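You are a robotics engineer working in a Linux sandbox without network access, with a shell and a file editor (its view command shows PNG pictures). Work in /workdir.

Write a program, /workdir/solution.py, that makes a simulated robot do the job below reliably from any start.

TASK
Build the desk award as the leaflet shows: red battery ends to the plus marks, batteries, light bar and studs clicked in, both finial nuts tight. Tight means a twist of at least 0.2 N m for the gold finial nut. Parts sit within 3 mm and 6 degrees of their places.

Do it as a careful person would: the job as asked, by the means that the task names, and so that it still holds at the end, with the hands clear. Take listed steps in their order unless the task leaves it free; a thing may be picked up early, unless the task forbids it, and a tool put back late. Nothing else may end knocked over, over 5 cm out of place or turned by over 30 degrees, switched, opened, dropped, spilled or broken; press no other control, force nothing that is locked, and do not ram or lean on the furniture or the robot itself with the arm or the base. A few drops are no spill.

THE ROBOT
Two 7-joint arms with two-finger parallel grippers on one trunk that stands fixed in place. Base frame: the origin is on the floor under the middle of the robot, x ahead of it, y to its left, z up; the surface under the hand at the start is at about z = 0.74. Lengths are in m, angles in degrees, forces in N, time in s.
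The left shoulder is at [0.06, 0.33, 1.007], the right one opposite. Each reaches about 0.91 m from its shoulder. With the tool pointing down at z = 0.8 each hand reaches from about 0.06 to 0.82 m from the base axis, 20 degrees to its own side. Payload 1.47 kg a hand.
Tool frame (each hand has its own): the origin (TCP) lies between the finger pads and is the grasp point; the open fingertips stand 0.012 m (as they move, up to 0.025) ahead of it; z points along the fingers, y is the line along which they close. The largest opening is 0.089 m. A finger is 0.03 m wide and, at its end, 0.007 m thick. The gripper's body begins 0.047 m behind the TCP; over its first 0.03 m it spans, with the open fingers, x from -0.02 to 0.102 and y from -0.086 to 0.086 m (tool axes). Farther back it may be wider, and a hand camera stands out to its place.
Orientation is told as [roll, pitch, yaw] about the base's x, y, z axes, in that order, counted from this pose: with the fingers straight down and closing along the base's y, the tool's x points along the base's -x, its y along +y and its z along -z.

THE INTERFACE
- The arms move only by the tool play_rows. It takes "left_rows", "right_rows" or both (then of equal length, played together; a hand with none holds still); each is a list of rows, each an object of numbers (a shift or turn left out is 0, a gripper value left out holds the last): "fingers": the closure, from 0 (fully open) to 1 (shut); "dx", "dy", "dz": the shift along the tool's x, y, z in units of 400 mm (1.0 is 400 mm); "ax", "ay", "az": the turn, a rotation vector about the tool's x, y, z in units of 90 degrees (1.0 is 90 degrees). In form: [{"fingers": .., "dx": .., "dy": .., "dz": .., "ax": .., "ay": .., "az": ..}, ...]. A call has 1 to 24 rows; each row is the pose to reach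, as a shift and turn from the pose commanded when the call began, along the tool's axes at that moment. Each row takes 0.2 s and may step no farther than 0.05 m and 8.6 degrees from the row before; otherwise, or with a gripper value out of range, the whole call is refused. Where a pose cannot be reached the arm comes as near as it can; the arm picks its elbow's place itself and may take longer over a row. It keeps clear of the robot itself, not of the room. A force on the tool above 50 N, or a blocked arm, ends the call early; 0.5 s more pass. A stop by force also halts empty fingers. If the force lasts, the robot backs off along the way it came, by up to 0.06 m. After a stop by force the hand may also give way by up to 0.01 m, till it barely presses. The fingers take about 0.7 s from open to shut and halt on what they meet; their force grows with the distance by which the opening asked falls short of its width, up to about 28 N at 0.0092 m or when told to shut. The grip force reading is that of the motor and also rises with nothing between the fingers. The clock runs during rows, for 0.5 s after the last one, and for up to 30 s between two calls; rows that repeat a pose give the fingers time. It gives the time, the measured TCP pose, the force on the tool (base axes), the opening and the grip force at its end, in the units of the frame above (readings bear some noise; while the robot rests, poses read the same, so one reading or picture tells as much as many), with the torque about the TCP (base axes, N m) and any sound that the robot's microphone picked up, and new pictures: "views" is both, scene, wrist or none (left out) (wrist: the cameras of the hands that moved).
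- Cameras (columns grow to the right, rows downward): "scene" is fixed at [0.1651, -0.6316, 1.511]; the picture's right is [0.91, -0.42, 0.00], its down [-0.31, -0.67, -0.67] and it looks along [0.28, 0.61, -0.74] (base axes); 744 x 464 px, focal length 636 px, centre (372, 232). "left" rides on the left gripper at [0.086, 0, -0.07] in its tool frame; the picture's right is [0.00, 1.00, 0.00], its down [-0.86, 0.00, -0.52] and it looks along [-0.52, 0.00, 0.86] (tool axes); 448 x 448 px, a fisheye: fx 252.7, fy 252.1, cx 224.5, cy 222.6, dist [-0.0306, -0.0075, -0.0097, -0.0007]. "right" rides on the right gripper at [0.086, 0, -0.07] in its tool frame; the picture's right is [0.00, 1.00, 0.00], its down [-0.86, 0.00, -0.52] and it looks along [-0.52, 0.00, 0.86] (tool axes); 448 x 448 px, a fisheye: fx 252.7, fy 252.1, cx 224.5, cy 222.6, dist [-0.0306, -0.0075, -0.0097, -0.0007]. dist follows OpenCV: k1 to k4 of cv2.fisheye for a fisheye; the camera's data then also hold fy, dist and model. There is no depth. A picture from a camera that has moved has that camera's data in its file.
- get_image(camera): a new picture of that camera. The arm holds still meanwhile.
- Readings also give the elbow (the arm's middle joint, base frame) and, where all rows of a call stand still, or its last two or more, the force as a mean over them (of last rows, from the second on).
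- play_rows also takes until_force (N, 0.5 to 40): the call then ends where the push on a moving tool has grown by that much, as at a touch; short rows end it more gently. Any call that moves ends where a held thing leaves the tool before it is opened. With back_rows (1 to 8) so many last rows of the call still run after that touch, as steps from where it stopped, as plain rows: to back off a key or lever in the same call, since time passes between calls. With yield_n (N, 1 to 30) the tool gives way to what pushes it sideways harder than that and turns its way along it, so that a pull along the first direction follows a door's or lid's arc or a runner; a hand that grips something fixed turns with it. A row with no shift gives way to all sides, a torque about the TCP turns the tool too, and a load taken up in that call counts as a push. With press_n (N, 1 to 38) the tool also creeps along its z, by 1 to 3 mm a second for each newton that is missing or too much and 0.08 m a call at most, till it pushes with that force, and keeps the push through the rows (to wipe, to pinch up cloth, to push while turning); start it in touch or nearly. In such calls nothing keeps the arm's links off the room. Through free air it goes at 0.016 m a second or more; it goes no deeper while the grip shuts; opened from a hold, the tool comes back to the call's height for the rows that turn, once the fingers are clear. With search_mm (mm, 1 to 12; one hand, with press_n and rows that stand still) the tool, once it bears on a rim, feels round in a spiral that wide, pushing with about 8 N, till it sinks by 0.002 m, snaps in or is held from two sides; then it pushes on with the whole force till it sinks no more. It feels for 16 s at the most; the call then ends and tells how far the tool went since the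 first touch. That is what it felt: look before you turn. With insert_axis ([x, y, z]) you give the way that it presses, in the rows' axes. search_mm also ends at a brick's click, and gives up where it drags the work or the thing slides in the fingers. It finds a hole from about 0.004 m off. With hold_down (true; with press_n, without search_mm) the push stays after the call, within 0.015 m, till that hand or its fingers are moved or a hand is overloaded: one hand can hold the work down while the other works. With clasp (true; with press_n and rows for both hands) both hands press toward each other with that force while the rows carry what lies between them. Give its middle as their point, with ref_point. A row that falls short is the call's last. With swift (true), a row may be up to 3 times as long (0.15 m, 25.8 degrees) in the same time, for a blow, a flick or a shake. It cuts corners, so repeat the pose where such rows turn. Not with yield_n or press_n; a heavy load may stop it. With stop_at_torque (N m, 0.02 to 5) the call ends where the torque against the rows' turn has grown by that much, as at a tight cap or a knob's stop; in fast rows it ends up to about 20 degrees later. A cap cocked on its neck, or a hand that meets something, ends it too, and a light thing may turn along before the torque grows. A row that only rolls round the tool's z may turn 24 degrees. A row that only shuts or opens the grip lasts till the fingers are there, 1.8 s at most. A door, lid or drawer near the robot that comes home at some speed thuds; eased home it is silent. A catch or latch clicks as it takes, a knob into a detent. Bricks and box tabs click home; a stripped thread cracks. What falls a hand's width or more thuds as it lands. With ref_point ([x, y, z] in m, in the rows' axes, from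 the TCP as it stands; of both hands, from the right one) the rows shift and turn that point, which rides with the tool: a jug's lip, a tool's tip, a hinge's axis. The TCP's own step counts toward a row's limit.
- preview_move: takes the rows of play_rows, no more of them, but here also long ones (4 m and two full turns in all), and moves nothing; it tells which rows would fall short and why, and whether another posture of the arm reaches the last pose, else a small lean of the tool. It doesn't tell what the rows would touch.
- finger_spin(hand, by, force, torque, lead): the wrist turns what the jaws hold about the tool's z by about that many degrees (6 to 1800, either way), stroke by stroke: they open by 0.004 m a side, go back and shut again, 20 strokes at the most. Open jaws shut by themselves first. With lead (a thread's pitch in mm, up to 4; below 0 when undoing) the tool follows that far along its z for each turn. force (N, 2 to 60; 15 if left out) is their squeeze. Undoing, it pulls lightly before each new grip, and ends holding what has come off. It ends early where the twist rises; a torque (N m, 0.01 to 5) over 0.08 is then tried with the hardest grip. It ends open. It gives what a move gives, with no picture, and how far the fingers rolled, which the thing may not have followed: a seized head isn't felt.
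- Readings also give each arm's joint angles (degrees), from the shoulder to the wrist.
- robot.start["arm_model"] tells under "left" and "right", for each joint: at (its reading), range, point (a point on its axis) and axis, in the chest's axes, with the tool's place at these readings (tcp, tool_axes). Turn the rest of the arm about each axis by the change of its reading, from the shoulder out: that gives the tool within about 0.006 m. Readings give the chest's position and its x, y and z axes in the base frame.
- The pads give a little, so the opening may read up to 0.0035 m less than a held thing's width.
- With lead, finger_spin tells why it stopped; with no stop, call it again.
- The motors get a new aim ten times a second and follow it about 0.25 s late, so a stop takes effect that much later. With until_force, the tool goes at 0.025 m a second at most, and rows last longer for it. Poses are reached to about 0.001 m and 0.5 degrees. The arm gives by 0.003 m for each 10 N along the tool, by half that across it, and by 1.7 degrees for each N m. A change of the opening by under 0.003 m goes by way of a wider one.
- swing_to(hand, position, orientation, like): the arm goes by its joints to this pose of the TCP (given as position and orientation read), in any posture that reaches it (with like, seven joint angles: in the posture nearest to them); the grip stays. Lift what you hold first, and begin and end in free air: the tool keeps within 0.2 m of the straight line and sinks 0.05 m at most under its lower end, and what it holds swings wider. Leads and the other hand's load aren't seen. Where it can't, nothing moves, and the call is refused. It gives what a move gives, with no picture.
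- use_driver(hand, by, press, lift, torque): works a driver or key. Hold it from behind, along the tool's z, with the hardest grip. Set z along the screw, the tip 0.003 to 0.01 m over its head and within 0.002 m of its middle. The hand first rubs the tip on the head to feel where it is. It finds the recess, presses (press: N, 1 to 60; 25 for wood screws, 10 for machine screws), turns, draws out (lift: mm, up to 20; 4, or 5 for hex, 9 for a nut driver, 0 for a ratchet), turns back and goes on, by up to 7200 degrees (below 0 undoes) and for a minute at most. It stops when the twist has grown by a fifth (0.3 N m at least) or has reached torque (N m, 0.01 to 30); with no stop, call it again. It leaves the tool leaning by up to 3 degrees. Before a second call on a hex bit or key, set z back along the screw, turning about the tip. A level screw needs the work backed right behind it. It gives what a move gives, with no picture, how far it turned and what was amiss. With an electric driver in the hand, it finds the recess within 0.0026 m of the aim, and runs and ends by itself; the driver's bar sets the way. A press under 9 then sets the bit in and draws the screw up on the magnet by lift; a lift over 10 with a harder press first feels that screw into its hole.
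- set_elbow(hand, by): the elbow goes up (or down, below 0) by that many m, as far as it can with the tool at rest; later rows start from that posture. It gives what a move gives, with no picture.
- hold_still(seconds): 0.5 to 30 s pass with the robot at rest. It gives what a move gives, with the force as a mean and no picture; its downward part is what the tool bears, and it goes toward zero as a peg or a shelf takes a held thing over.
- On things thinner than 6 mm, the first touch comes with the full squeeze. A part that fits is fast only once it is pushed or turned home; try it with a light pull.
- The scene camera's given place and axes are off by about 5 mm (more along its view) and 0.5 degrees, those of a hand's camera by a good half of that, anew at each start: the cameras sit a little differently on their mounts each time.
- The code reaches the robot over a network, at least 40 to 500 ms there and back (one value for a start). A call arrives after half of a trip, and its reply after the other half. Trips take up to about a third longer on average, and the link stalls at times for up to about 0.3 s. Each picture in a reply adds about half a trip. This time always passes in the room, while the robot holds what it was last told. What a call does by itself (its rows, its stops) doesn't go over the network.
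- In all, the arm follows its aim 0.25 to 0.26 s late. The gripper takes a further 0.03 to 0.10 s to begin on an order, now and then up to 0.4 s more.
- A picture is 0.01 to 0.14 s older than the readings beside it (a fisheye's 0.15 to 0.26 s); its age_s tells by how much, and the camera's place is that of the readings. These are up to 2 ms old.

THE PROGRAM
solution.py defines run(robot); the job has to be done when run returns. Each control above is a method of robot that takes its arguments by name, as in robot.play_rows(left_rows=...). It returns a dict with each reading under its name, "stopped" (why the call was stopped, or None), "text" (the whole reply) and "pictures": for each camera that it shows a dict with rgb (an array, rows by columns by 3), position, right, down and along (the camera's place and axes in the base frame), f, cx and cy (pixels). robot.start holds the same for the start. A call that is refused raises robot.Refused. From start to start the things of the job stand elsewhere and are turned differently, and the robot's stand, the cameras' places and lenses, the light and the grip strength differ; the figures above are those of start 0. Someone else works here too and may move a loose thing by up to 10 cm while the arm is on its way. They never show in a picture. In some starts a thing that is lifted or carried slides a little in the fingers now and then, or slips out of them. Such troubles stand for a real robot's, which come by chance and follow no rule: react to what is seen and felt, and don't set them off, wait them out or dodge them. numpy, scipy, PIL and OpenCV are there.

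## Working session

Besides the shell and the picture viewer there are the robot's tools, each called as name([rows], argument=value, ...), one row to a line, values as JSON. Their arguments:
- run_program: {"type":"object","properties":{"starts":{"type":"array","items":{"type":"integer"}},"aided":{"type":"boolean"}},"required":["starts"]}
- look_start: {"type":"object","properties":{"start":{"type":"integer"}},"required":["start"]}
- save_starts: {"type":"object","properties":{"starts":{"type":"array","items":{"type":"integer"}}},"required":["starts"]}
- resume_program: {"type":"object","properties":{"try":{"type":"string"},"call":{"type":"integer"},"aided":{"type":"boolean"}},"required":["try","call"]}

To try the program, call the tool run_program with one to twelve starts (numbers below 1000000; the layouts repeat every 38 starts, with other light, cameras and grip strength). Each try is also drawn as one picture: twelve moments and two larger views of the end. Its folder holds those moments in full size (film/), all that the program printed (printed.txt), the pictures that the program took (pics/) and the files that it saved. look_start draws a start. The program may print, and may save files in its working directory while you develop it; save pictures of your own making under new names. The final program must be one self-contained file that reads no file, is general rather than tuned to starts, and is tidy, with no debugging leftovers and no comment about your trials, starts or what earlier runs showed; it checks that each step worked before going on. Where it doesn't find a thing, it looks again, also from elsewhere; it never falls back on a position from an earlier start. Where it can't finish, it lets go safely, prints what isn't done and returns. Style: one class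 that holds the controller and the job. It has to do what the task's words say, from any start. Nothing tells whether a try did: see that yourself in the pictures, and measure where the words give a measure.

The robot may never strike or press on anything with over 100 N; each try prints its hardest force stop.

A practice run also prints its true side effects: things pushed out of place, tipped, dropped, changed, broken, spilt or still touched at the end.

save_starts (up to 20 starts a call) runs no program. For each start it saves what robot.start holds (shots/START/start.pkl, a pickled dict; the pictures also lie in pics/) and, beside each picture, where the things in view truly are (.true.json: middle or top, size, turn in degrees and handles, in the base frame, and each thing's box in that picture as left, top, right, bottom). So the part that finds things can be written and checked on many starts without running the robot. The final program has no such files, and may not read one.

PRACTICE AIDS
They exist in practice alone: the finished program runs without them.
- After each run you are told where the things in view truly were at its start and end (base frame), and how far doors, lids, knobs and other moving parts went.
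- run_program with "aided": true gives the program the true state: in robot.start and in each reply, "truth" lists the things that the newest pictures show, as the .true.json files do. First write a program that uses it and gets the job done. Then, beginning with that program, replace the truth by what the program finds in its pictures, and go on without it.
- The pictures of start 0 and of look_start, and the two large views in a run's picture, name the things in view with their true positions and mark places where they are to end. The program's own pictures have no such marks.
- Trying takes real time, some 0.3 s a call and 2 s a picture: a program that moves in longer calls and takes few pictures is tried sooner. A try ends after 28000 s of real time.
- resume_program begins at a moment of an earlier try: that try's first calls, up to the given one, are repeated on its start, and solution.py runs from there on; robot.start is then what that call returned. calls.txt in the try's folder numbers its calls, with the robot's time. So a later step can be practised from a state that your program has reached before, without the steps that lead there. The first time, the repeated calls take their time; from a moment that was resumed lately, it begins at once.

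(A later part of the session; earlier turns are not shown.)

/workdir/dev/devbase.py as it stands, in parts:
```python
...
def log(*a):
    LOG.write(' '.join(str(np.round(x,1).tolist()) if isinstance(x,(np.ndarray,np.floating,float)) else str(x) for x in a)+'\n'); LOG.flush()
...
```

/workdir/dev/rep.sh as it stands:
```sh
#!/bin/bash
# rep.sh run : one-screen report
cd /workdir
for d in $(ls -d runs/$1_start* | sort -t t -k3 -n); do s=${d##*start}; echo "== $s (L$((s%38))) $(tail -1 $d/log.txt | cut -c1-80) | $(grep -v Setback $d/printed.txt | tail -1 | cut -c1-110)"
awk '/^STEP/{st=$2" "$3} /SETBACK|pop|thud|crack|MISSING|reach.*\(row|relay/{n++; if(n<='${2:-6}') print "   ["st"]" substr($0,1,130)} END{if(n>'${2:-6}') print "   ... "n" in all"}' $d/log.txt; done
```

run_program(starts=[117,119,121,124,125,126,133,136,137,142,144,151], aided=true)

```text
start 117: the program ran to its end; ended at 1507 s after 471 calls; force stops 0; side effects: none; picture: runs/016_start117/film.png
truly, at the start (base frame, m): maple battery cover middle [0.27, 0.38, 0.76], turned -90.0 degrees; grooved maple pillar middle [0.505, -0.06, 0.809], turned -90.0 degrees; grooved maple pillar middle [0.505, -0.13, 0.809], turned 90.0 degrees; blue play panel middle [0.499, 0.38, 0.784], turned -90.0 degrees; walnut middle rail middle [0.424, 0.273, 0.755], turned -4.0 degrees; gold name panel middle [0.559, 0.3, 0.759], turned 82.0 degrees; walnut top beam middle [0.303, 0.13, 0.756], turned -90.0 degrees; gold star crest middle [0.45, -0.2, 0.78], turned -90.0 degrees; green battery cell middle [0.303, -0.006, 0.756], turned 40.0 degrees; green battery cell middle [0.285, -0.222, 0.756], turned 1.0 degrees; green battery cell middle [0.201, -0.2, 0.747], turned -87.0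 degrees; blue star stud middle [0.224, -0.139, 0.754], turned 95.0 degrees; blue star stud middle [0.208, -0.046, 0.751], turned 148.0 degrees; blue star stud middle [0.27, -0.289, 0.745], turned 111.0 degrees; gold finial nut middle [0.447, -0.024, 0.763], turned 5.0 degrees; gold finial nut middle [0.301, -0.127, 0.763], turned 68.0 degrees
truly, at the end (base frame, m): maple battery cover middle [0.401, 0.129, 0.788], turned 89.0 degrees; grooved maple pillar middle [0.456, 0.205, 0.834], turned -90.0 degrees; grooved maple pillar middle [0.456, 0.054, 0.834], turned 89.0 degrees; blue play panel middle [0.455, 0.13, 0.824], turned -90.0 degrees; walnut middle rail middle [0.456, 0.13, 0.866], turned -90.0 degrees; walnut top beam middle [0.456, 0.129, 0.901], turned -90.0 degrees; gold star crest middle [0.456, 0.13, 0.929], turned -90.0 degrees; blue star stud middle [0.401, 0.129, 0.799], turned 126.0 degrees; blue star stud middle [0.4, 0.079, 0.798], turned -90.0 degrees; blue star stud middle [0.402, 0.179, 0.801], turned 125.0 degrees; gold finial nut middle [0.456, 0.055, 0.922], turned -78.0 degrees; gold finial nut middle [0.456, 0.205, 0.922], turned 109.0 degrees; white light bar middle [0.456, 0.13, 0.781], turned 90.0 degrees
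The award is built.

start 119: the program ran to its end; ended at 1256 s after 428 calls; force stops 0; side effects: none; picture: runs/016_start119/film.png
truly, at the start (base frame, m): maple battery cover middle [0.37, 0.38, 0.76], turned -90.0 degrees; grooved maple pillar middle [0.605, -0.06, 0.809], turned -90.0 degrees; grooved maple pillar middle [0.605, -0.13, 0.809], turned 90.0 degrees; blue play panel middle [0.599, 0.38, 0.784], turned -90.0 degrees; walnut middle rail middle [0.634, 0.375, 0.755], turned 81.0 degrees; gold name panel middle [0.504, 0.445, 0.759], turned -1.0 degrees; walnut top beam middle [0.403, 0.13, 0.756], turned -90.0 degrees; gold star crest middle [0.55, -0.2, 0.78], turned -90.0 degrees; green battery cell middle [0.543, -0.302, 0.747], turned -143.0 degrees; green battery cell middle [0.499, -0.041, 0.756], turned -105.0 degrees; green battery cell middle [0.414, -0.303, 0.747], turned 13.0 degrees; blue star stud middle [0.508, -0.212, 0.754], turned 136.0 degrees; blue star stud middle [0.435, -0.013, 0.754], turned 162.0 degrees; blue star stud middle [0.442, -0.104, 0.754], turned 26.0 degrees; gold finial nut middle [0.301, -0.115, 0.754], turned 160.0 degrees; gold finial nut middle [0.613, -0.222, 0.763], turned 29.0 degrees
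truly, at the end (base frame, m): maple battery cover middle [0.498, 0.13, 0.785], turned 90.0 degrees; grooved maple pillar middle [0.556, 0.205, 0.834], turned -90.0 degrees; grooved maple pillar middle [0.556, 0.055, 0.834], turned 90.0 degrees; blue play panel middle [0.555, 0.13, 0.824], turned -90.0 degrees; walnut middle rail middle [0.555, 0.13, 0.866], turned -90.0 degrees; walnut top beam middle [0.555, 0.131, 0.901], turned -90.0 degrees; gold star crest middle [0.555, 0.131, 0.929], turned -90.0 degrees; blue star stud middle [0.498, 0.18, 0.797], turned -89.0 degrees; gold finial nut middle [0.556, 0.205, 0.922], turned -137.0 degrees; gold finial nut middle [0.556, 0.055, 0.922], turned 67.0 degrees; white light bar middle [0.556, 0.13, 0.781], turned -90.0 degrees
The award is built.

start 121: the program ran to its end; ended at 1844 s after 778 calls; force stops 0; side effects: none; picture: runs/016_start121/film.png
truly, at the start (base frame, m): maple battery cover middle [0.37, 0.23, 0.76], turned -90.0 degrees; grooved maple pillar middle [0.605, -0.21, 0.809], turned -90.0 degrees; grooved maple pillar middle [0.605, -0.28, 0.809], turned 90.0 degrees; blue play panel middle [0.599, 0.23, 0.784], turned -90.0 degrees; walnut middle rail middle [0.465, 0.23, 0.755], turned -90.0 degrees; gold name panel middle [0.693, 0.261, 0.759], turned -106.0 degrees; walnut top beam middle [0.403, -0.02, 0.756], turned -90.0 degrees; gold star crest middle [0.55, -0.35, 0.78], turned -90.0 degrees; green battery cell middle [0.355, -0.215, 0.756], turned -90.0 degrees; green battery cell middle [0.448, -0.455, 0.747], turned 139.0 degrees; green battery cell middle [0.458, -0.281, 0.756], turned -65.0 degrees; blue star stud middle [0.309, -0.396, 0.75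], turned -64.0 degrees; blue star stud middle [0.542, -0.197, 0.754], turned 171.0 degrees; blue star stud middle [0.303, -0.323, 0.75], turned 117.0 degrees; gold finial nut middle [0.419, -0.388, 0.763], turned -54.0 degrees; gold finial nut middle [0.426, -0.158, 0.763], turned 68.0 degrees
truly, at the end (base frame, m): maple battery cover middle [0.491, -0.021, 0.789], turned -88.0 degrees; grooved maple pillar middle [0.605, -0.21, 0.809], turned -90.0 degrees; grooved maple pillar middle [0.605, -0.28, 0.809], turned 90.0 degrees; blue play panel middle [0.599, 0.23, 0.784], turned -90.0 degrees; walnut middle rail middle [0.465, 0.23, 0.755], turned -90.0 degrees; gold name panel middle [0.693, 0.261, 0.759], turned -106.0 degrees; walnut top beam middle [0.403, -0.02, 0.756], turned -90.0 degrees; gold star crest middle [0.55, -0.35, 0.78], turned -90.0 degrees; blue star stud middle [0.491, 0.029, 0.8], turned 126.0 degrees; blue star stud middle [0.492, -0.021, 0.8], turned 125.0 degrees; blue star stud middle [0.5, 0.03, 0.81], turned 126.0 degrees; gold finial nut middle [0.419, -0.388, 0.763], turned -54.0 degrees; gold finial nut middle [0.426, -0.158, 0.763], turned 68.0 degrees; white light bar middle [0.29, -0.117, 0.747], turned 102.0 degrees
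Stopped: no way is seen to take the stud. Not done: stud, light bar, pillar, pillar, blue panel, rail, name panel, beam, crest, nut, nut.

start 124: the program ran to its end; ended at 1889 s after 739 calls; force stops 0; side effects: none; picture: runs/016_start124/film.png
truly, at the start (base frame, m): maple battery cover middle [0.27, 0.23, 0.76], turned -90.0 degrees; grooved maple pillar middle [0.505, -0.21, 0.809], turned -90.0 degrees; grooved maple pillar middle [0.505, -0.28, 0.809], turned 90.0 degrees; blue play panel middle [0.499, 0.23, 0.784], turned -90.0 degrees; walnut middle rail middle [0.391, 0.208, 0.755], turned 86.0 degrees; gold name panel middle [0.578, 0.202, 0.759], turned 67.0 degrees; walnut top beam middle [0.303, -0.02, 0.756], turned -90.0 degrees; gold star crest middle [0.45, -0.35, 0.78], turned -90.0 degrees; green battery cell middle [0.202, -0.324, 0.747], turned 103.0 degrees; green battery cell middle [0.233, -0.258, 0.756], turned -143.0 degrees; green battery cell middle [0.384, -0.429, 0.747], turned -145.0 degrees; blue star stud middle [0.36, -0.361, 0.754], turned -30.0 degrees; blue star stud middle [0.343, -0.176, 0.754], turned -19.0 degrees; blue star stud middle [0.376, -0.25, 0.754], turned 91.0 degrees; gold finial nut middle [0.2, -0.186, 0.758], turned 131.0 degrees; gold finial nut middle [0.504, -0.45, 0.754], turned -33.0 degrees
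truly, at the end (base frame, m): maple battery cover middle [0.4, -0.019, 0.785], turned -90.0 degrees; grooved maple pillar middle [0.456, 0.056, 0.834], turned -89.0 degrees; grooved maple pillar middle [0.457, -0.094, 0.834], turned 90.0 degrees; blue play panel middle [0.456, -0.02, 0.824], turned -90.0 degrees; walnut middle rail middle [0.457, -0.02, 0.866], turned 90.0 degrees; gold name panel middle [0.457, -0.02, 0.882], turned -90.0 degrees; walnut top beam middle [0.456, -0.019, 0.901], turned -90.0 degrees; gold star crest middle [0.457, -0.019, 0.929], turned 91.0 degrees; blue star stud middle [0.4, -0.019, 0.797], turned 54.0 degrees; blue star stud middle [0.4, -0.069, 0.797], turned 55.0 degrees; blue star stud middle [0.4, 0.031, 0.797], turned -162.0 degrees; gold finial nut middle [0.305, -0.008, 0.763], turned -139.0 degrees; gold finial nut middle [0.456, 0.056, 0.922], turned 0.0 degrees; white light bar middle [0.456, -0.019, 0.781], turned -90.0 degrees
Stopped: no way is seen to take the nut. Not done: nut.

start 125: the program ran to its end; ended at 1938 s after 788 calls; force stops 0; side effects: none; picture: runs/016_start125/film.png
truly, at the start (base frame, m): maple battery cover middle [0.427, 0.208, 0.76], turned -101.0 degrees; grooved maple pillar middle [0.605, -0.26, 0.809], turned -90.0 degrees; grooved maple pillar middle [0.605, -0.33, 0.809], turned 90.0 degrees; blue play panel middle [0.599, 0.18, 0.784], turned -90.0 degrees; walnut middle rail middle [0.676, 0.225, 0.755], turned 144.0 degrees; gold name panel middle [0.508, 0.14, 0.759], turned -80.0 degrees; walnut top beam middle [0.403, -0.07, 0.756], turned -90.0 degrees; gold star crest middle [0.55, -0.4, 0.78], turned -90.0 degrees; green battery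 cell middle [0.503, -0.398, 0.756], turned 48.0 degrees; green battery cell middle [0.338, -0.141, 0.756], turned 32.0 degrees; green battery cell middle [0.417, -0.262, 0.756], turned -169.0 degrees; blue star stud middle [0.389, -0.377, 0.754], turned -49.0 degrees; blue star stud middle [0.353, -0.447, 0.751], turned -64.0 degrees; blue star stud middle [0.575, -0.479, 0.745], turned 8.0 degrees; gold finial nut middle [0.35, -0.191, 0.763], turned 71.0 degrees; gold finial nut middle [0.401, -0.206, 0.763], turned 123.0 degrees
truly, at the end (base frame, m): maple battery cover middle [0.499, -0.07, 0.785], turned -90.0 degrees; grooved maple pillar middle [0.556, 0.005, 0.834], turned -91.0 degrees; grooved maple pillar middle [0.556, -0.145, 0.834], turned 92.0 degrees; blue play panel middle [0.555, -0.07, 0.824], turned -90.0 degrees; walnut middle rail middle [0.556, -0.07, 0.866], turned 90.0 degrees; gold name panel middle [0.556, -0.07, 0.882], turned -90.0 degrees; walnut top beam middle [0.555, -0.07, 0.901], turned -90.0 degrees; gold star crest middle [0.64, -0.039, 0.769], turned 83.0 degrees; blue star stud middle [0.499, -0.02, 0.797], turned -18.0 degrees; blue star stud middle [0.499, -0.12, 0.797], turned -17.0 degrees; blue star stud middle [0.499, -0.07, 0.797], turned 55.0 degrees; gold finial nut middle [0.363, -0.217, 0.763], turned 68.0 degrees; gold finial nut middle [0.401, -0.206, 0.763], turned 123.0 degrees; white light bar middle [0.556, -0.07, 0.781], turned -90.0 degrees
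Stopped: no way is seen to take the crest. Not done: crest, nut, nut.

start 126: the program ran to its end; ended at 1742 s after 775 calls; force stops 0; side effects: none; picture: runs/016_start126/film.png
truly, at the start (base frame, m): maple battery cover middle [0.32, 0.33, 0.76], turned -90.0 degrees; grooved maple pillar middle [0.555, -0.11, 0.809], turned -90.0 degrees; grooved maple pillar middle [0.555, -0.18, 0.809], turned 90.0 degrees; blue play panel middle [0.549, 0.33, 0.784], turned -90.0 degrees; walnut middle rail middle [0.416, 0.288, 0.755], turned 109.0 degrees; gold name panel middle [0.244, 0.356, 0.746], turned -101.0 degrees; walnut top beam middle [0.353, 0.08, 0.756], turned -90.0 degrees; gold star crest middle [0.5, -0.25, 0.78], turned -90.0 degrees; green battery cell middle [0.339, -0.043, 0.756], turned -3.0 degrees; green battery cell middle [0.483, -0.061, 0.756], turned -162.0 degrees; green battery cell middle [0.284, -0.297, 0.747], turned 179.0 degrees; blue star stud middle [0.272, -0.001, 0.754], turned 26.0 degrees; blue star stud middle [0.338, -0.119, 0.754], turned 94.0 degrees; blue star stud middle [0.465, -0.285, 0.754], turned 2.0 degrees; gold finial nut middle [0.333, -0.346, 0.754], turned 105.0 degrees; gold finial nut middle [0.462, -0.221, 0.763], turned 26.0 degrees
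truly, at the end (base frame, m): maple battery cover middle [0.449, 0.08, 0.785], turned 90.0 degrees; grooved maple pillar middle [0.506, 0.155, 0.834], turned -90.0 degrees; grooved maple pillar middle [0.506, 0.004, 0.834], turned 90.0 degrees; blue play panel middle [0.505, 0.079, 0.824], turned -89.0 degrees; walnut middle rail middle [0.506, 0.078, 0.866], turned 90.0 degrees; gold name panel middle [0.243, 0.355, 0.746], turned -103.0 degrees; walnut top beam middle [0.353, 0.076, 0.756], turned -90.0 degrees; gold star crest middle [0.5, -0.25, 0.78], turned -90.0 degrees; blue star stud middle [0.449, 0.08, 0.797], turned 53.0 degrees; blue star stud middle [0.449, 0.03, 0.797], turned 125.0 degrees; blue star stud middle [0.449, 0.13, 0.797], turned 54.0 degrees; gold finial nut middle [0.333, -0.346, 0.754], turned 105.0 degrees; gold finial nut middle [0.462, -0.221, 0.763], turned 26.0 degrees; white light bar middle [0.506, 0.08, 0.781], turned -90.0 degrees
Stopped: no way is seen to take the name panel. Not done: name panel, beam, crest, nut, nut.

start 133: the program ran to its end; ended at 1340 s after 500 calls; force stops 0; side effects: none; picture: runs/016_start133/film.png
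truly, at the start (base frame, m): maple battery cover middle [0.42, 0.38, 0.76], turned -90.0 degrees; grooved maple pillar middle [0.655, -0.06, 0.809], turned -90.0 degrees; grooved maple pillar middle [0.655, -0.13, 0.809], turned 90.0 degrees; blue play panel middle [0.649, 0.38, 0.784], turned -90.0 degrees; walnut middle rail middle [0.754, 0.283, 0.755], turned 133.0 degrees; gold name panel middle [0.565, 0.335, 0.759], turned -87.0 degrees; walnut top beam middle [0.453, 0.13, 0.756], turned -90.0 degrees; gold star crest middle [0.6, -0.2, 0.78], turned -90.0 degrees; green battery cell middle [0.57, -0.17, 0.756], turned 94.0 degrees; green battery cell middle [0.609, -0.023, 0.756], turned -175.0 degrees; green battery cell middle [0.546, -0.046, 0.756], turned -46.0 degrees; blue star stud middle [0.367, 0.121, 0.754], turned 32.0 degrees; blue star stud middle [0.36, -0.195, 0.752], turned 173.0 degrees; blue star stud middle [0.354, -0.047, 0.752], turned 100.0 degrees; gold finial nut middle [0.53, -0.276, 0.754], turned -173.0 degrees; gold finial nut middle [0.494, -0.331, 0.754], turned 103.0 degrees
truly, at the end (base frame, m): grooved maple pillar middle [0.607, 0.205, 0.834], turned -89.0 degrees; grooved maple pillar middle [0.606, 0.055, 0.834], turned 89.0 degrees; blue play panel middle [0.606, 0.13, 0.824], turned -90.0 degrees; walnut middle rail middle [0.607, 0.13, 0.866], turned 90.0 degrees; walnut top beam middle [0.607, 0.131, 0.901], turned -90.0 degrees; gold star crest middle [0.607, 0.131, 0.929], turned -90.0 degrees; gold finial nut middle [0.607, 0.205, 0.922], turned -131.0 degrees; gold finial nut middle [0.606, 0.055, 0.922], turned 125.0 degrees; white light bar middle [0.606, 0.13, 0.781], turned 90.0 degrees
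The award is built.

start 136: the program ran to its end; ended at 1730 s after 591 calls; force stops 0; side effects: none; picture: runs/016_start136/film.png
truly, at the start (base frame, m): maple battery cover middle [0.37, 0.23, 0.76], turned -90.0 degrees; grooved maple pillar middle [0.605, -0.21, 0.809], turned -90.0 degrees; grooved maple pillar middle [0.605, -0.28, 0.809], turned 90.0 degrees; blue play panel middle [0.599, 0.23, 0.784], turned -90.0 degrees; walnut middle rail middle [0.693, 0.17, 0.755], turned 24.0 degrees; gold name panel middle [0.478, 0.238, 0.759], turned -117.0 degrees; walnut top beam middle [0.403, -0.02, 0.756], turned -90.0 degrees; gold star crest middle [0.55, -0.35, 0.78], turned -90.0 degrees; green battery cell middle [0.343, -0.18, 0.756], turned -171.0 degrees; green battery cell middle [0.554, -0.27, 0.756], turned -79.0 degrees; green battery cell middle [0.399, -0.389, 0.756], turned -170.0 degrees; blue star stud middle [0.382, -0.298, 0.754], turned -157.0 degrees; blue star stud middle [0.389, -0.437, 0.745], turned 136.0 degrees; blue star stud middle [0.323, -0.077, 0.754], turned 76.0 degrees; gold finial nut middle [0.521, -0.413, 0.754], turned 42.0 degrees; gold finial nut middle [0.537, -0.208, 0.763], turned -27.0 degrees
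truly, at the end (base frame, m): maple battery cover middle [0.5, -0.02, 0.785], turned -90.0 degrees; grooved maple pillar middle [0.557, 0.055, 0.834], turned -89.0 degrees; grooved maple pillar middle [0.557, -0.095, 0.834], turned 88.0 degrees; blue play panel middle [0.556, -0.02, 0.824], turned -90.0 degrees; walnut middle rail middle [0.557, -0.02, 0.866], turned -90.0 degrees; gold name panel middle [0.557, -0.019, 0.882], turned 90.0 degrees; walnut top beam middle [0.556, -0.02, 0.901], turned -90.0 degrees; gold star crest middle [0.557, -0.02, 0.929], turned 90.0 degrees; blue star stud middle [0.5, -0.07, 0.797], turned -163.0 degrees; blue star stud middle [0.5, -0.02, 0.797], turned -162.0 degrees; blue star stud middle [0.5, 0.03, 0.797], turned 54.0 degrees; gold finial nut middle [0.557, -0.095, 0.922], turned 118.0 degrees; gold finial nut middle [0.556, 0.055, 0.922], turned -16.0 degrees; white light bar middle [0.556, -0.02, 0.781], turned 90.0 degrees
The award is built.

start 137: the program ran to its end; ended at 729 s after 297 calls; force stops 7, the hardest at 62 N; side effects: award panel is still touched; picture: runs/016_start137/film.png
truly, at the start (base frame, m): maple battery cover middle [0.32, 0.18, 0.76], turned -90.0 degrees; grooved maple pillar middle [0.555, -0.26, 0.809], turned -90.0 degrees; grooved maple pillar middle [0.555, -0.33, 0.809], turned 90.0 degrees; blue play panel middle [0.549, 0.18, 0.784], turned -90.0 degrees; walnut middle rail middle [0.241, 0.099, 0.748], turned -84.0 degrees; gold name panel middle [0.645, 0.14, 0.759], turned -131.0 degrees; walnut top beam middle [0.353, -0.07, 0.756], turned -90.0 degrees; gold star crest middle [0.5, -0.4, 0.78], turned -90.0 degrees; green battery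 cell middle [0.267, -0.223, 0.756], turned 103.0 degrees; green battery cell middle [0.285, -0.485, 0.747], turned -51.0 degrees; green battery cell middle [0.468, -0.454, 0.753], turned 98.0 degrees; blue star stud middle [0.397, -0.4, 0.754], turned -64.0 degrees; blue star stud middle [0.302, -0.36, 0.754], turned 111.0 degrees; blue star stud middle [0.594, -0.487, 0.745], turned -64.0 degrees; gold finial nut middle [0.433, -0.305, 0.763], turned -67.0 degrees; gold finial nut middle [0.371, -0.216, 0.763], turned 173.0 degrees
truly, at the end (base frame, m): maple battery cover middle [0.45, -0.07, 0.785], turned -90.0 degrees; grooved maple pillar middle [0.507, 0.004, 0.834], turned -92.0 degrees; grooved maple pillar middle [0.506, -0.146, 0.834], turned 92.0 degrees; blue play panel middle [0.326, 0.501, 0.996], turned 3.0 degrees; walnut middle rail middle [0.241, 0.099, 0.748], turned -84.0 degrees; gold name panel middle [0.645, 0.14, 0.759], turned -131.0 degrees; walnut top beam middle [0.353, -0.07, 0.756], turned -90.0 degrees; gold star crest middle [0.5, -0.4, 0.78], turned -90.0 degrees; blue star stud middle [0.45, -0.07, 0.797], turned -18.0 degrees; blue star stud middle [0.449, -0.12, 0.797], turned 126.0 degrees; blue star stud middle [0.45, -0.02, 0.797], turned -23.0 degrees; gold finial nut middle [0.433, -0.305, 0.763], turned -67.0 degrees; gold finial nut middle [0.371, -0.216, 0.763], turned 173.0 degrees; white light bar middle [0.506, -0.071, 0.781], turned -90.0 degrees
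Stopped: the left arm falls short. Not done: blue panel, rail, name panel, beam, crest, nut, nut.
The hands are not both free and at rest: stopped in row 3 (left hand): the force on the tool passed its limit at 60 N (the readings are from after the stop); the commanded pose is now the measured one

start 142: the program ran to its end; ended at 1473 s after 490 calls; force stops 0; side effects: none; picture: runs/016_start142/film.png
truly, at the start (base frame, m): maple battery cover middle [0.314, 0.421, 0.757], turned 106.0 degrees; grooved maple pillar middle [0.555, -0.11, 0.809], turned -90.0 degrees; grooved maple pillar middle [0.555, -0.18, 0.809], turned 90.0 degrees; blue play panel middle [0.549, 0.33, 0.784], turned -90.0 degrees; walnut middle rail middle [0.435, 0.385, 0.755], turned 89.0 degrees; gold name panel middle [0.635, 0.238, 0.759], turned 93.0 degrees; walnut top beam middle [0.353, 0.08, 0.756], turned -90.0 degrees; gold star crest middle [0.5, -0.25, 0.78], turned -90.0 degrees; green battery cell middle [0.47, -0.382, 0.747], turned 63.0 degrees; green battery cell middle [0.563, 0.03, 0.756], turned -99.0 degrees; green battery cell middle [0.418, -0.201, 0.756], turned 60.0 degrees; blue star stud middle [0.255, -0.157, 0.752], turned 90.0 degrees; blue star stud middle [0.311, -0.283, 0.754], turned -143.0 degrees; blue star stud middle [0.497, -0.121, 0.754], turned 76.0 degrees; gold finial nut middle [0.537, -0.306, 0.758], turned -59.0 degrees; gold finial nut middle [0.299, -0.02, 0.763], turned 67.0 degrees
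truly, at the end (base frame, m): maple battery cover middle [0.45, 0.081, 0.785], turned -90.0 degrees; grooved maple pillar middle [0.506, 0.156, 0.834], turned -90.0 degrees; grooved maple pillar middle [0.506, 0.006, 0.834], turned 88.0 degrees; blue play panel middle [0.506, 0.081, 0.824], turned -90.0 degrees; walnut middle rail middle [0.507, 0.081, 0.866], turned -90.0 degrees; walnut top beam middle [0.506, 0.081, 0.901], turned -90.0 degrees; gold star crest middle [0.506, 0.081, 0.929], turned -90.0 degrees; blue star stud middle [0.45, 0.031, 0.797], turned -162.0 degrees; gold finial nut middle [0.506, 0.006, 0.922], turned 28.0 degrees; gold finial nut middle [0.506, 0.156, 0.922], turned 92.0 degrees; white light bar middle [0.506, 0.081, 0.781], turned 90.0 degrees
The award is built.

start 144: the program ran to its end; ended at 1449 s after 454 calls; force stops 0; side effects: none; picture: runs/016_start144/film.png
truly, at the start (base frame, m): maple battery cover middle [0.356, 0.327, 0.757], turned -94.0 degrees; grooved maple pillar middle [0.505, -0.21, 0.809], turned -90.0 degrees; grooved maple pillar middle [0.505, -0.28, 0.809], turned 90.0 degrees; blue play panel middle [0.499, 0.23, 0.784], turned -90.0 degrees; walnut middle rail middle [0.578, 0.283, 0.755], turned -148.0 degrees; gold name panel middle [0.281, 0.325, 0.759], turned -77.0 degrees; walnut top beam middle [0.303, -0.02, 0.756], turned -90.0 degrees; gold star crest middle [0.45, -0.35, 0.78], turned -90.0 degrees; green battery cell middle [0.39, -0.367, 0.756], turned -52.0 degrees; green battery cell middle [0.302, -0.172, 0.756], turned 100.0 degrees; green battery cell middle [0.37, -0.438, 0.747], turned -1.0 degrees; blue star stud middle [0.424, -0.233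, 0.754], turned -98.0 degrees; blue star stud middle [0.512, -0.4, 0.752], turned -157.0 degrees; blue star stud middle [0.244, -0.114, 0.754], turned 43.0 degrees; gold finial nut middle [0.246, -0.357, 0.763], turned 108.0 degrees; gold finial nut middle [0.253, -0.213, 0.763], turned -61.0 degrees
truly, at the end (base frame, m): maple battery cover middle [0.4, -0.021, 0.785], turned 90.0 degrees; grooved maple pillar middle [0.457, 0.055, 0.834], turned -89.0 degrees; grooved maple pillar middle [0.456, -0.096, 0.834], turned 89.0 degrees; blue play panel middle [0.456, -0.02, 0.824], turned -90.0 degrees; walnut middle rail middle [0.457, -0.021, 0.866], turned 90.0 degrees; gold name panel middle [0.457, -0.02, 0.882], turned -90.0 degrees; walnut top beam middle [0.457, -0.02, 0.901], turned -90.0 degrees; gold star crest middle [0.457, -0.019, 0.929], turned 90.0 degrees; blue star stud middle [0.4, -0.021, 0.797], turned -17.0 degrees; blue star stud middle [0.4, -0.071, 0.797], turned -11.0 degrees; blue star stud middle [0.4, 0.029, 0.797], turned -18.0 degrees; gold finial nut middle [0.457, 0.055, 0.922], turned 133.0 degrees; gold finial nut middle [0.456, -0.095, 0.922], turned -127.0 degrees; white light bar middle [0.456, -0.02, 0.781], turned -90.0 degrees
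The award is built.

start 151: the program ran to its end; ended at 1436 s after 497 calls; force stops 0; side effects: none; picture: runs/016_start151/film.png
truly, at the start (base frame, m): maple battery cover middle [0.27, 0.33, 0.76], turned -90.0 degrees; grooved maple pillar middle [0.505, -0.11, 0.809], turned -90.0 degrees; grooved maple pillar middle [0.505, -0.18, 0.809], turned 90.0 degrees; blue play panel middle [0.499, 0.33, 0.784], turned -90.0 degrees; walnut middle rail middle [0.35, 0.382, 0.755], turned -100.0 degrees; gold name panel middle [0.41, 0.367, 0.759], turned 80.0 degrees; walnut top beam middle [0.303, 0.08, 0.756], turned -90.0 degrees; gold star crest middle [0.45, -0.25, 0.78], turned -90.0 degrees; green battery cell middle [0.413, -0.136, 0.756], turned 155.0 degrees; green battery cell middle [0.315, -0.062, 0.756], turned -7.0 degrees; green battery cell middle [0.282, -0.266, 0.756], turned 157.0 degrees; blue star stud middle [0.209, -0.269, 0.751], turned -54.0 degrees; blue star stud middle [0.509, -0.068, 0.754], turned -107.0 degrees; blue star stud middle [0.238, -0.012, 0.754], turned -61.0 degrees; gold finial nut middle [0.594, 0.184, 0.763], turned -155.0 degrees; gold finial nut middle [0.202, -0.221, 0.758], turned 29.0 degrees
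truly, at the end (base frame, m): maple battery cover middle [0.399, 0.079, 0.785], turned -90.0 degrees; grooved maple pillar middle [0.456, 0.155, 0.834], turned -91.0 degrees; grooved maple pillar middle [0.457, 0.004, 0.834], turned 90.0 degrees; blue play panel middle [0.456, 0.079, 0.824], turned -90.0 degrees; walnut middle rail middle [0.456, 0.08, 0.866], turned 90.0 degrees; walnut top beam middle [0.456, 0.079, 0.901], turned -90.0 degrees; gold star crest middle [0.455, 0.079, 0.929], turned -90.0 degrees; blue star stud middle [0.399, 0.029, 0.797], turned -18.0 degrees; blue star stud middle [0.399, 0.129, 0.797], turned -90.0 degrees; blue star stud middle [0.399, 0.079, 0.797], turned -17.0 degrees; gold finial nut middle [0.456, 0.155, 0.922], turned -97.0 degrees; gold finial nut middle [0.456, 0.005, 0.922], turned 32.0 degrees; white light bar middle [0.456, 0.08, 0.781], turned -90.0 degrees
The award is built.
```

```bash
cd /workdir; dev/rep.sh 016 5 | cut -c1-150
```

```text
== 117 (L3) END 17 t1507 c471 v133 cpu62 | The award is built.
   [battery -57]  plan right relay 2.4 [201.0,-200.0,747.0] > [306.0,0.0,756.0] lean [15.0,15.0] head [4.0,60.0] grip [0.0,-2.0,20.0] [62, 59]
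   [cover 0]  SETBACK stopped in row 8 (left hand): the held thing left the tool; the commanded pose is now the measured one t341 c128 v43
== 119 (L5) END 17 t1256 c428 v129 cpu59 | The award is built.
   [nut 75]  plan right relay 1.5 [301.0,-116.0,754.0] > [390.0,28.0,763.0] lean [0.0,0.0] head [9.0,60.0] grip [-7.0,0.0,14.0] [44, 36]
== 121 (L7) END 6 t1843 c778 v251 cpu147 | Stopped: no way is seen to take the stud. Not done: stud, light bar, pillar, pillar, blue panel, rail, name
   [battery -57]  plan right relay 3.1 [355.0,-215.0,756.0] > [390.0,-308.0,756.0] lean [0.0,0.0] head [0.0,-0.0] grip [0.0,0.0,19.0] [68, 59]
   [stud 50]  SETBACK the stud does not sit in its place t517 c189 v59
   [stud 50]  plan right relay 5.4 [303.0,-323.0,750.0] > [390.0,140.0,754.0] lean [7.0,30.0] head [-1.0,9.0] grip [-0.0,2.0,25.0] [42, 33]
   [stud -50]  SETBACK no way is seen to take the stud t724 c280 v86
   [stud -50]  SETBACK no way is seen to take the stud t826 c325 v101
   ... 15 in all
== 124 (L10) END 16 t1889 c739 v298 cpu119 | Stopped: no way is seen to take the nut. Not done: nut.
   [battery -57]  plan right relay 3.6 [201.0,-324.0,747.0] > [292.0,-322.0,756.0] lean [21.0,15.0] head [13.0,-0.0] grip [0.0,6.0,21.0] [62, 59]
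   [nut -75]  SETBACK no way is seen to take the nut t1079 c437 v137
   [nut -75]  plan left relay 8.6 [206.0,-186.0,752.0] > [306.0,0.0,763.0] lean [48.0,15.0] head [179.0,-60.0] grip [-13.0,0.0,15.0] [44, 36]
   [nut -75]  SETBACK no way is seen to take the nut t1239 c499 v163
   [nut -75]  SETBACK no way is seen to take the nut t1309 c524 v178
   ... 13 in all
== 125 (L11) END 14 t1938 c788 v298 cpu114 | Stopped: no way is seen to take the crest. Not done: crest, nut, nut.
   [battery 0]  MISSING ['nut']
   [battery -57]  plan right relay 5.9 [418.0,-260.0,756.0] > [460.0,-364.0,756.0] lean [27.0,15.0] head [100.0,30.0] grip [0.0,6.0,21.0] [68, 59]
   [light bar]  plan right relay 9.2 [552.0,-210.0,757.0] > [432.0,-350.0,757.0] lean [17.0,15.0] head [-5.0,0.0] grip [20.0,0.0,29.0] [22, 24]
   [beam 0]  SETBACK stopped in row 7 (right hand): the held thing left the tool; the commanded pose is now the measured one t841 c350 v111
   [beam 0]  SETBACK stopped in row 8 (left hand): the held thing left the tool; the commanded pose is now the measured one t882 c368 v117
   ... 18 in all
== 126 (L12) END 12 t1742 c775 v273 cpu154 | Stopped: no way is seen to take the name panel. Not done: name panel, beam, crest, nut, nut.
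   [battery 57]  plan right relay 3.2 [482.0,-61.0,756.0] > [488.0,-98.0,756.0] lean [6.0,0.0] head [18.0,30.0] grip [14.0,0.0,21.0] [21, 23]
   [battery -57]  plan right relay 1.8 [282.0,-298.0,747.0] > [404.0,-336.0,747.0] lean [15.0,15.0] head [89.0,-0.0] grip [0.0,2.0,20.0] [68, 59]
   [stud 0]  MISSING ['stud']
   [name panel]  SETBACK no way is seen to take the name panel t808 c375 v117
   [name panel]  SETBACK no way is seen to take the name panel t889 c410 v132
   ... 16 in all
== 133 (L19) END 17 t1340 c500 v131 cpu59 | The award is built.
   [battery -57]  plan left relay 2.6 [570.0,-171.0,756.0] > [418.0,0.0,756.0] lean [8.0,8.0] head [-86.0,-30.0] grip [17.0,0.0,21.0] [32, 23]
   [stud -50]  plan left relay 7.1 [356.0,-48.0,752.0] > [390.0,14.0,760.0] lean [15.0,40.0] head [-6.0,-14.0] grip [-6.0,18.0,12.0] [42, 33]
   [nut 75]  plan right relay 0.0 [530.0,-277.0,754.0] > [446.0,28.0,763.0] lean [0.0,0.0] head [9.0,30.0] grip [0.0,0.0,14.0] [44, 36]
== 136 (L22) END 17 t1729 c591 v233 cpu157 | The award is built.
   [battery 57]  MISSING ['battery']
   [battery 57]  plan right relay 2.7 [441.0,-178.0,756.0] > [460.0,-322.0,756.0] lean [3.0,15.0] head [97.0,0.0] grip [0.0,-6.0,21.0] [68, 59]
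   [battery -57]  SETBACK no way is seen to take the battery t322 c116 v51
   [battery -57]  SETBACK no way is seen to take the battery t402 c147 v66
   [battery -57]  SETBACK no way is seen to take the battery t459 c165 v78
   ... 10 in all
== 137 (L23) END 10 t729 c297 v93 cpu48 | The hands are not both free and at rest: stopped in row 3 (left hand): the force on the tool passed its limi
   [blue panel]  SETBACK the blue panel does not go in t663 c260 v81
   [blue panel]  SETBACK stopped in row 3 (left hand): the force on the tool passed its limit at 56 N (the readings are from after the stop); the
   [blue panel]  SETBACK stopped in row 4 (left hand): the force on the tool passed its limit at 54 N (the readings are from after the stop); the
   [blue panel]  SETBACK the left arm falls short t680 c269 v84
   [blue panel]  SETBACK stopped in row 2 (left hand): the force on the tool passed its limit at 57 N (the readings are from after the stop); the
   ... 12 in all
== 142 (L28) END 17 t1473 c490 v138 cpu64 | The award is built.
   [battery -57]  plan left relay 3.0 [563.0,32.0,756.0] > [376.0,266.0,756.0] lean [0.0,0.0] head [-99.0,0.0] grip [-14.0,0.0,21.0] [21, 23]
   [stud -50]  plan left relay 11.6 [255.0,-156.0,752.0] > [474.0,-112.0,760.0] lean [16.0,41.0] head [6.0,-115.0] grip [0.0,20.0,13.0] [36, 33
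   [stud -50]  SETBACK the stud is not between the fingers t483 c187 v61
   [stud -50]  plan right relay 9.1 [256.0,-156.0,752.0] > [348.0,-322.0,751.0] lean [15.0,41.0] head [5.0,5.0] grip [0.0,18.0,16.0] [42, 33]
   [rail 0]   >> 355  row 7 (left hand): it sank and bears again, or is held from two sides pop
== 144 (L30) END 17 t1449 c454 v137 cpu61 | The award is built.
   [stud 50]  MISSING ['stud']
   [stud -50]  plan right relay 9.9 [511.0,-400.0,753.0] > [348.0,-308.0,760.0] lean [42.0,13.0] head [-92.0,24.0] grip [-11.0,21.0,8.0] [36, 3
   [nut 75]   >> 353  right hand out of reach, approached as far as the =row 1 (row 1: the arm would meet the robot's body; short by 0.007 m 
   [nut 75]  SETBACK the right arm falls short t759 c353 v121
   [nut -75]  plan right relay 3.8 [254.0,-212.0,763.0] > [306.0,0.0,763.0] lean [15.0,15.0] head [85.0,60.0] grip [5.0,0.0,19.0] [44, 36]
== 151 (L37) END 17 t1435 c497 v144 cpu67 | The award is built.
   [battery -57]  SETBACK the fingers meet something on their way to the battery t232 c81 v30
   [battery -57]  plan right relay 2.7 [442.0,-141.0,756.0] > [348.0,-210.0,756.0] lean [6.0,0.0] head [-15.0,30.0] grip [14.0,0.0,23.0] [32, 23]
   [stud -50]  plan right relay 6.0 [211.0,-270.0,752.0] > [432.0,-98.0,761.0] lean [39.0,15.0] head [-11.0,30.0] grip [0.0,19.0,17.0] [36, 33]
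   [stud -50]  SETBACK the stud is not between the fingers t481 c197 v65
   [stud -50]  plan right relay 11.0 [209.0,-270.0,751.0] > [348.0,-210.0,754.0] lean [10.0,45.0] head [0.0,-72.0] grip [-3.0,8.0,24.0] [31, 33
   ... 7 in all
```

```bash
cd /workdir; cat > dev/step.sh <<'E'
#!/bin/bash
# step.sh run start name [lines]
awk -v n="$3" '/^STEP/{on=index($0,"STEP " n)==1} on' /workdir/runs/$1_start$2/log.txt | head -${4:-40} | cut -c1-${5:-170}
E
chmod +x dev/step.sh; dev/step.sh 016 137 blue 40; dev/step.sh 016 117 cover; dev/step.sh 016 121 cover
```

```text
STEP blue panel 0 t546 c227 v76 cpu45
  re blue panel d[-0.4,0.4,0.1] y-89 t0 s0.82 f0.69 err[-1.1,0.6,0.1] ty-90,0 v78
  plan left fit 0.5 [548.0,181.0,784.0] > [505.0,-70.0,823.0] lean [0.0,0.0] head [-90.0,-90.0] grip [0.0,0.0,38.0] [26, 17]
  held w7.8 [-0.2,0.0,-0.4] t566 c234 v79
  gauge [0.0,-0.0,0.0] err[-0.5,0.5,-0.6] ty-89,1 v79
  sink [-0.2,-0.8,104.2] F [0.0,0.0,-1.0] c240
   >> 241  row 7 (left hand): it sank and bears again, or is held from two sides
  press 10 {'search_mm': 3} [0.8,5.6,90.0] F [0.0,0.0,1.0] c241
  sink [1.0,5.5,90.1] F [1.0,0.0,-0.0] c242
   >> 243  row 7 (left hand): it sank and bears again, or is held from two sides
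  press 10 {'search_mm': 4} [-3.3,5.7,89.6] F [0.0,-0.0,1.0] c243
  sink [-2.8,5.7,89.5] F [1.0,0.0,2.0] c244
  press 10 {'search_mm': 5} [-0.4,5.3,88.2] F [3.0,-1.0,6.0] c245
  sink [-1.3,5.4,88.6] F [2.0,-1.0,1.0] c246
  gauge [0.1,0.0,0.1] err[-3.5,0.4,0.4] ty-90,10 v80
  sink [-0.9,0.7,87.5] F [-0.0,3.0,1.0] c253
   >> 254  row 7 (left hand): it sank and bears again, or is held from two sides
  press 10 {'search_mm': 3} [-2.5,5.3,38.4] F [0.0,-0.0,1.0] c254
  sink [-2.2,5.4,38.4] F [1.0,1.0,1.0] c255
  press 10 {'search_mm': 4} [-6.5,2.4,36.1] F [1.0,1.0,8.0] c256
  sink [-7.3,2.7,36.5] F [0.0,0.0,2.0] c257
   >> 258  row 7 (left hand): it sank and bears again, or is held from two sides
  press 10 {'search_mm': 5} [-13.1,2.8,24.9] F [-0.0,0.0,1.0] c258
  sink [-12.2,3.0,24.8] F [-1.0,-1.0,0.0] c259
  SETBACK the blue panel does not go in t663 c260 v81
  gauge [-0.0,-0.0,-0.1] err[-16.4,-0.1,6.1] ty-89,64 v81
   >> 263 e tool passed its limit at 56 N (the readings are from after the stop)
  SETBACK stopped in row 3 (left hand): the force on the tool passed its limit at 56 N (the readings are from after the stop); the commanded pose is n t670 c263 v82
  gauge [-0.0,-0.0,-0.0] err[-16.7,0.2,8.3] ty-88,63 v82
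   >> 266 e tool passed its limit at 54 N (the readings are from after the stop)
  SETBACK stopped in row 4 (left hand): the force on the tool passed its limit at 54 N (the readings are from after the stop); the commanded pose is n t675 c266 v83
  gauge [2.7,3.0,-7.2] err[-15.9,0.3,8.4] ty-88,63 v83
  SETBACK the left arm falls short t680 c269 v84
  gauge [0.1,0.0,-0.0] err[-13.2,0.0,12.0] ty-88,70 v84
   >> 272 e tool passed its limit at 57 N (the readings are from after the stop)
  SETBACK stopped in row 2 (left hand): the force on the tool passed its limit at 57 N (the readings are from after the stop); the commanded pose is n t685 c272 v85
  gauge [-0.0,-0.0,-0.0] err[-13.1,-0.1,11.7] ty-88,70 v85
  SETBACK the left arm falls short t690 c275 v86
  gauge [-0.1,0.0,-0.0] err[-13.5,-0.6,11.8] ty-88,70 v86
   >> 278 e tool passed its limit at 61 N (the readings are from after the stop)
STEP cover 0 t313 c115 v40 cpu36
  re cover d[-0.1,-0.8,0.1] y90 t0 s0.92 f0.64 err[-0.1,-0.3,0.5] ty-90,0 v42
  plan left fit 3.2 [270.0,380.0,761.0] > [399.0,130.0,785.0] lean [0.0,0.0] head [90.0,-90.0] grip [-25.0,0.0,20.0] [74, 65]
  held w56.3 [0.3,0.0,-0.4] t338 c127 v43
   >> 128 stopped in row 8 (left hand): the held thing left the tool
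  SETBACK stopped in row 8 (left hand): the held thing left the tool; the commanded pose is now the measured one t341 c128 v43
  over [319.0,366.0,794.0] ['cover'] t347 c131 v43
  found cover [282.0,372.0,760.0] y-98 t0 s0.91 f0.87
  re cover d[0.3,-0.5,0.1] y-98 t0 s0.93 f0.66 err[0.1,0.9,0.4] ty-99,0 v48
  plan left fit 3.3 [282.0,372.0,760.0] > [399.0,130.0,785.0] lean [0.0,0.0] head [81.0,-90.0] grip [0.0,0.0,20.0] [74, 65]
  held w55.9 [0.3,0.0,0.7] t382 c146 v49
  gauge [-0.1,-0.1,-0.3] err[-0.1,0.3,0.7] ty90,0 v49
  sink [-0.2,-0.2,3.6] F [-1.0,0.0,0.0] c153
   >> 154  row 7 (left hand): it sank and bears again, or is held from two sides
  press 10 {'search_mm': 3} [-1.1,-0.2,-3.4] F [1.0,-0.0,2.0] c154
  sink [-1.1,-0.2,-3.4] F [-1.0,0.0,3.0] c155
  check [-0.9,1.0,-0.7] [0.0,1.0,0.0] f0.77 s0.96 TRUE[-1.1,-0.5,-0.5] y90 t0 v52
STEP cover 0 t298 c110 v38 cpu35
  re cover d[0.3,-0.5,0.0] y-90 t0 s0.48 f0.37 err[17.3,-23.9,0.5] ty-91,0 v40
  re cover d[-16.5,18.2,-0.0] y89 t0 s0.79 f0.45 err[0.8,-5.7,0.5] ty-91,0 v42
  plan left fit 2.0 [354.0,248.0,760.0] > [499.0,-20.0,785.0] lean [0.0,0.0] head [-91.0,-90.0] grip [0.0,0.0,20.0] [74, 65]
  held w56.1 [0.1,0.0,-0.1] t329 c122 v43
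  gauge [0.0,0.1,-0.1] err[5.3,-0.4,0.3] ty-90,0 v43
  sink [0.1,-0.3,3.2] F [1.0,-0.0,0.0] c128
   >> 129  row 7 (left hand): it sank and bears again, or is held from two sides
  press 10 {'search_mm': 3} [1.3,-0.0,1.9] F [-1.0,-1.0,1.0] c129
  sink [1.4,-0.0,1.9] F [0.0,-0.0,-0.0] c130
  gauge [-0.0,-0.2,-0.1] err[5.7,-0.3,1.6] ty-91,2 v44
   >> 132  row 7 (left hand): it sank and bears again, or is held from two sides
  press 10 {'search_mm': 4} [-3.0,-2.1,-0.7] F [0.0,0.0,0.0] c132
  sink [-2.8,-2.5,-0.7] F [-0.0,-0.0,2.0] c133
  check [-2.0,1.0,1.6] [1.0,0.0,1.0] f0.58 s0.98 TRUE[-2.8,2.5,2.5] y-89 t1 v47
```

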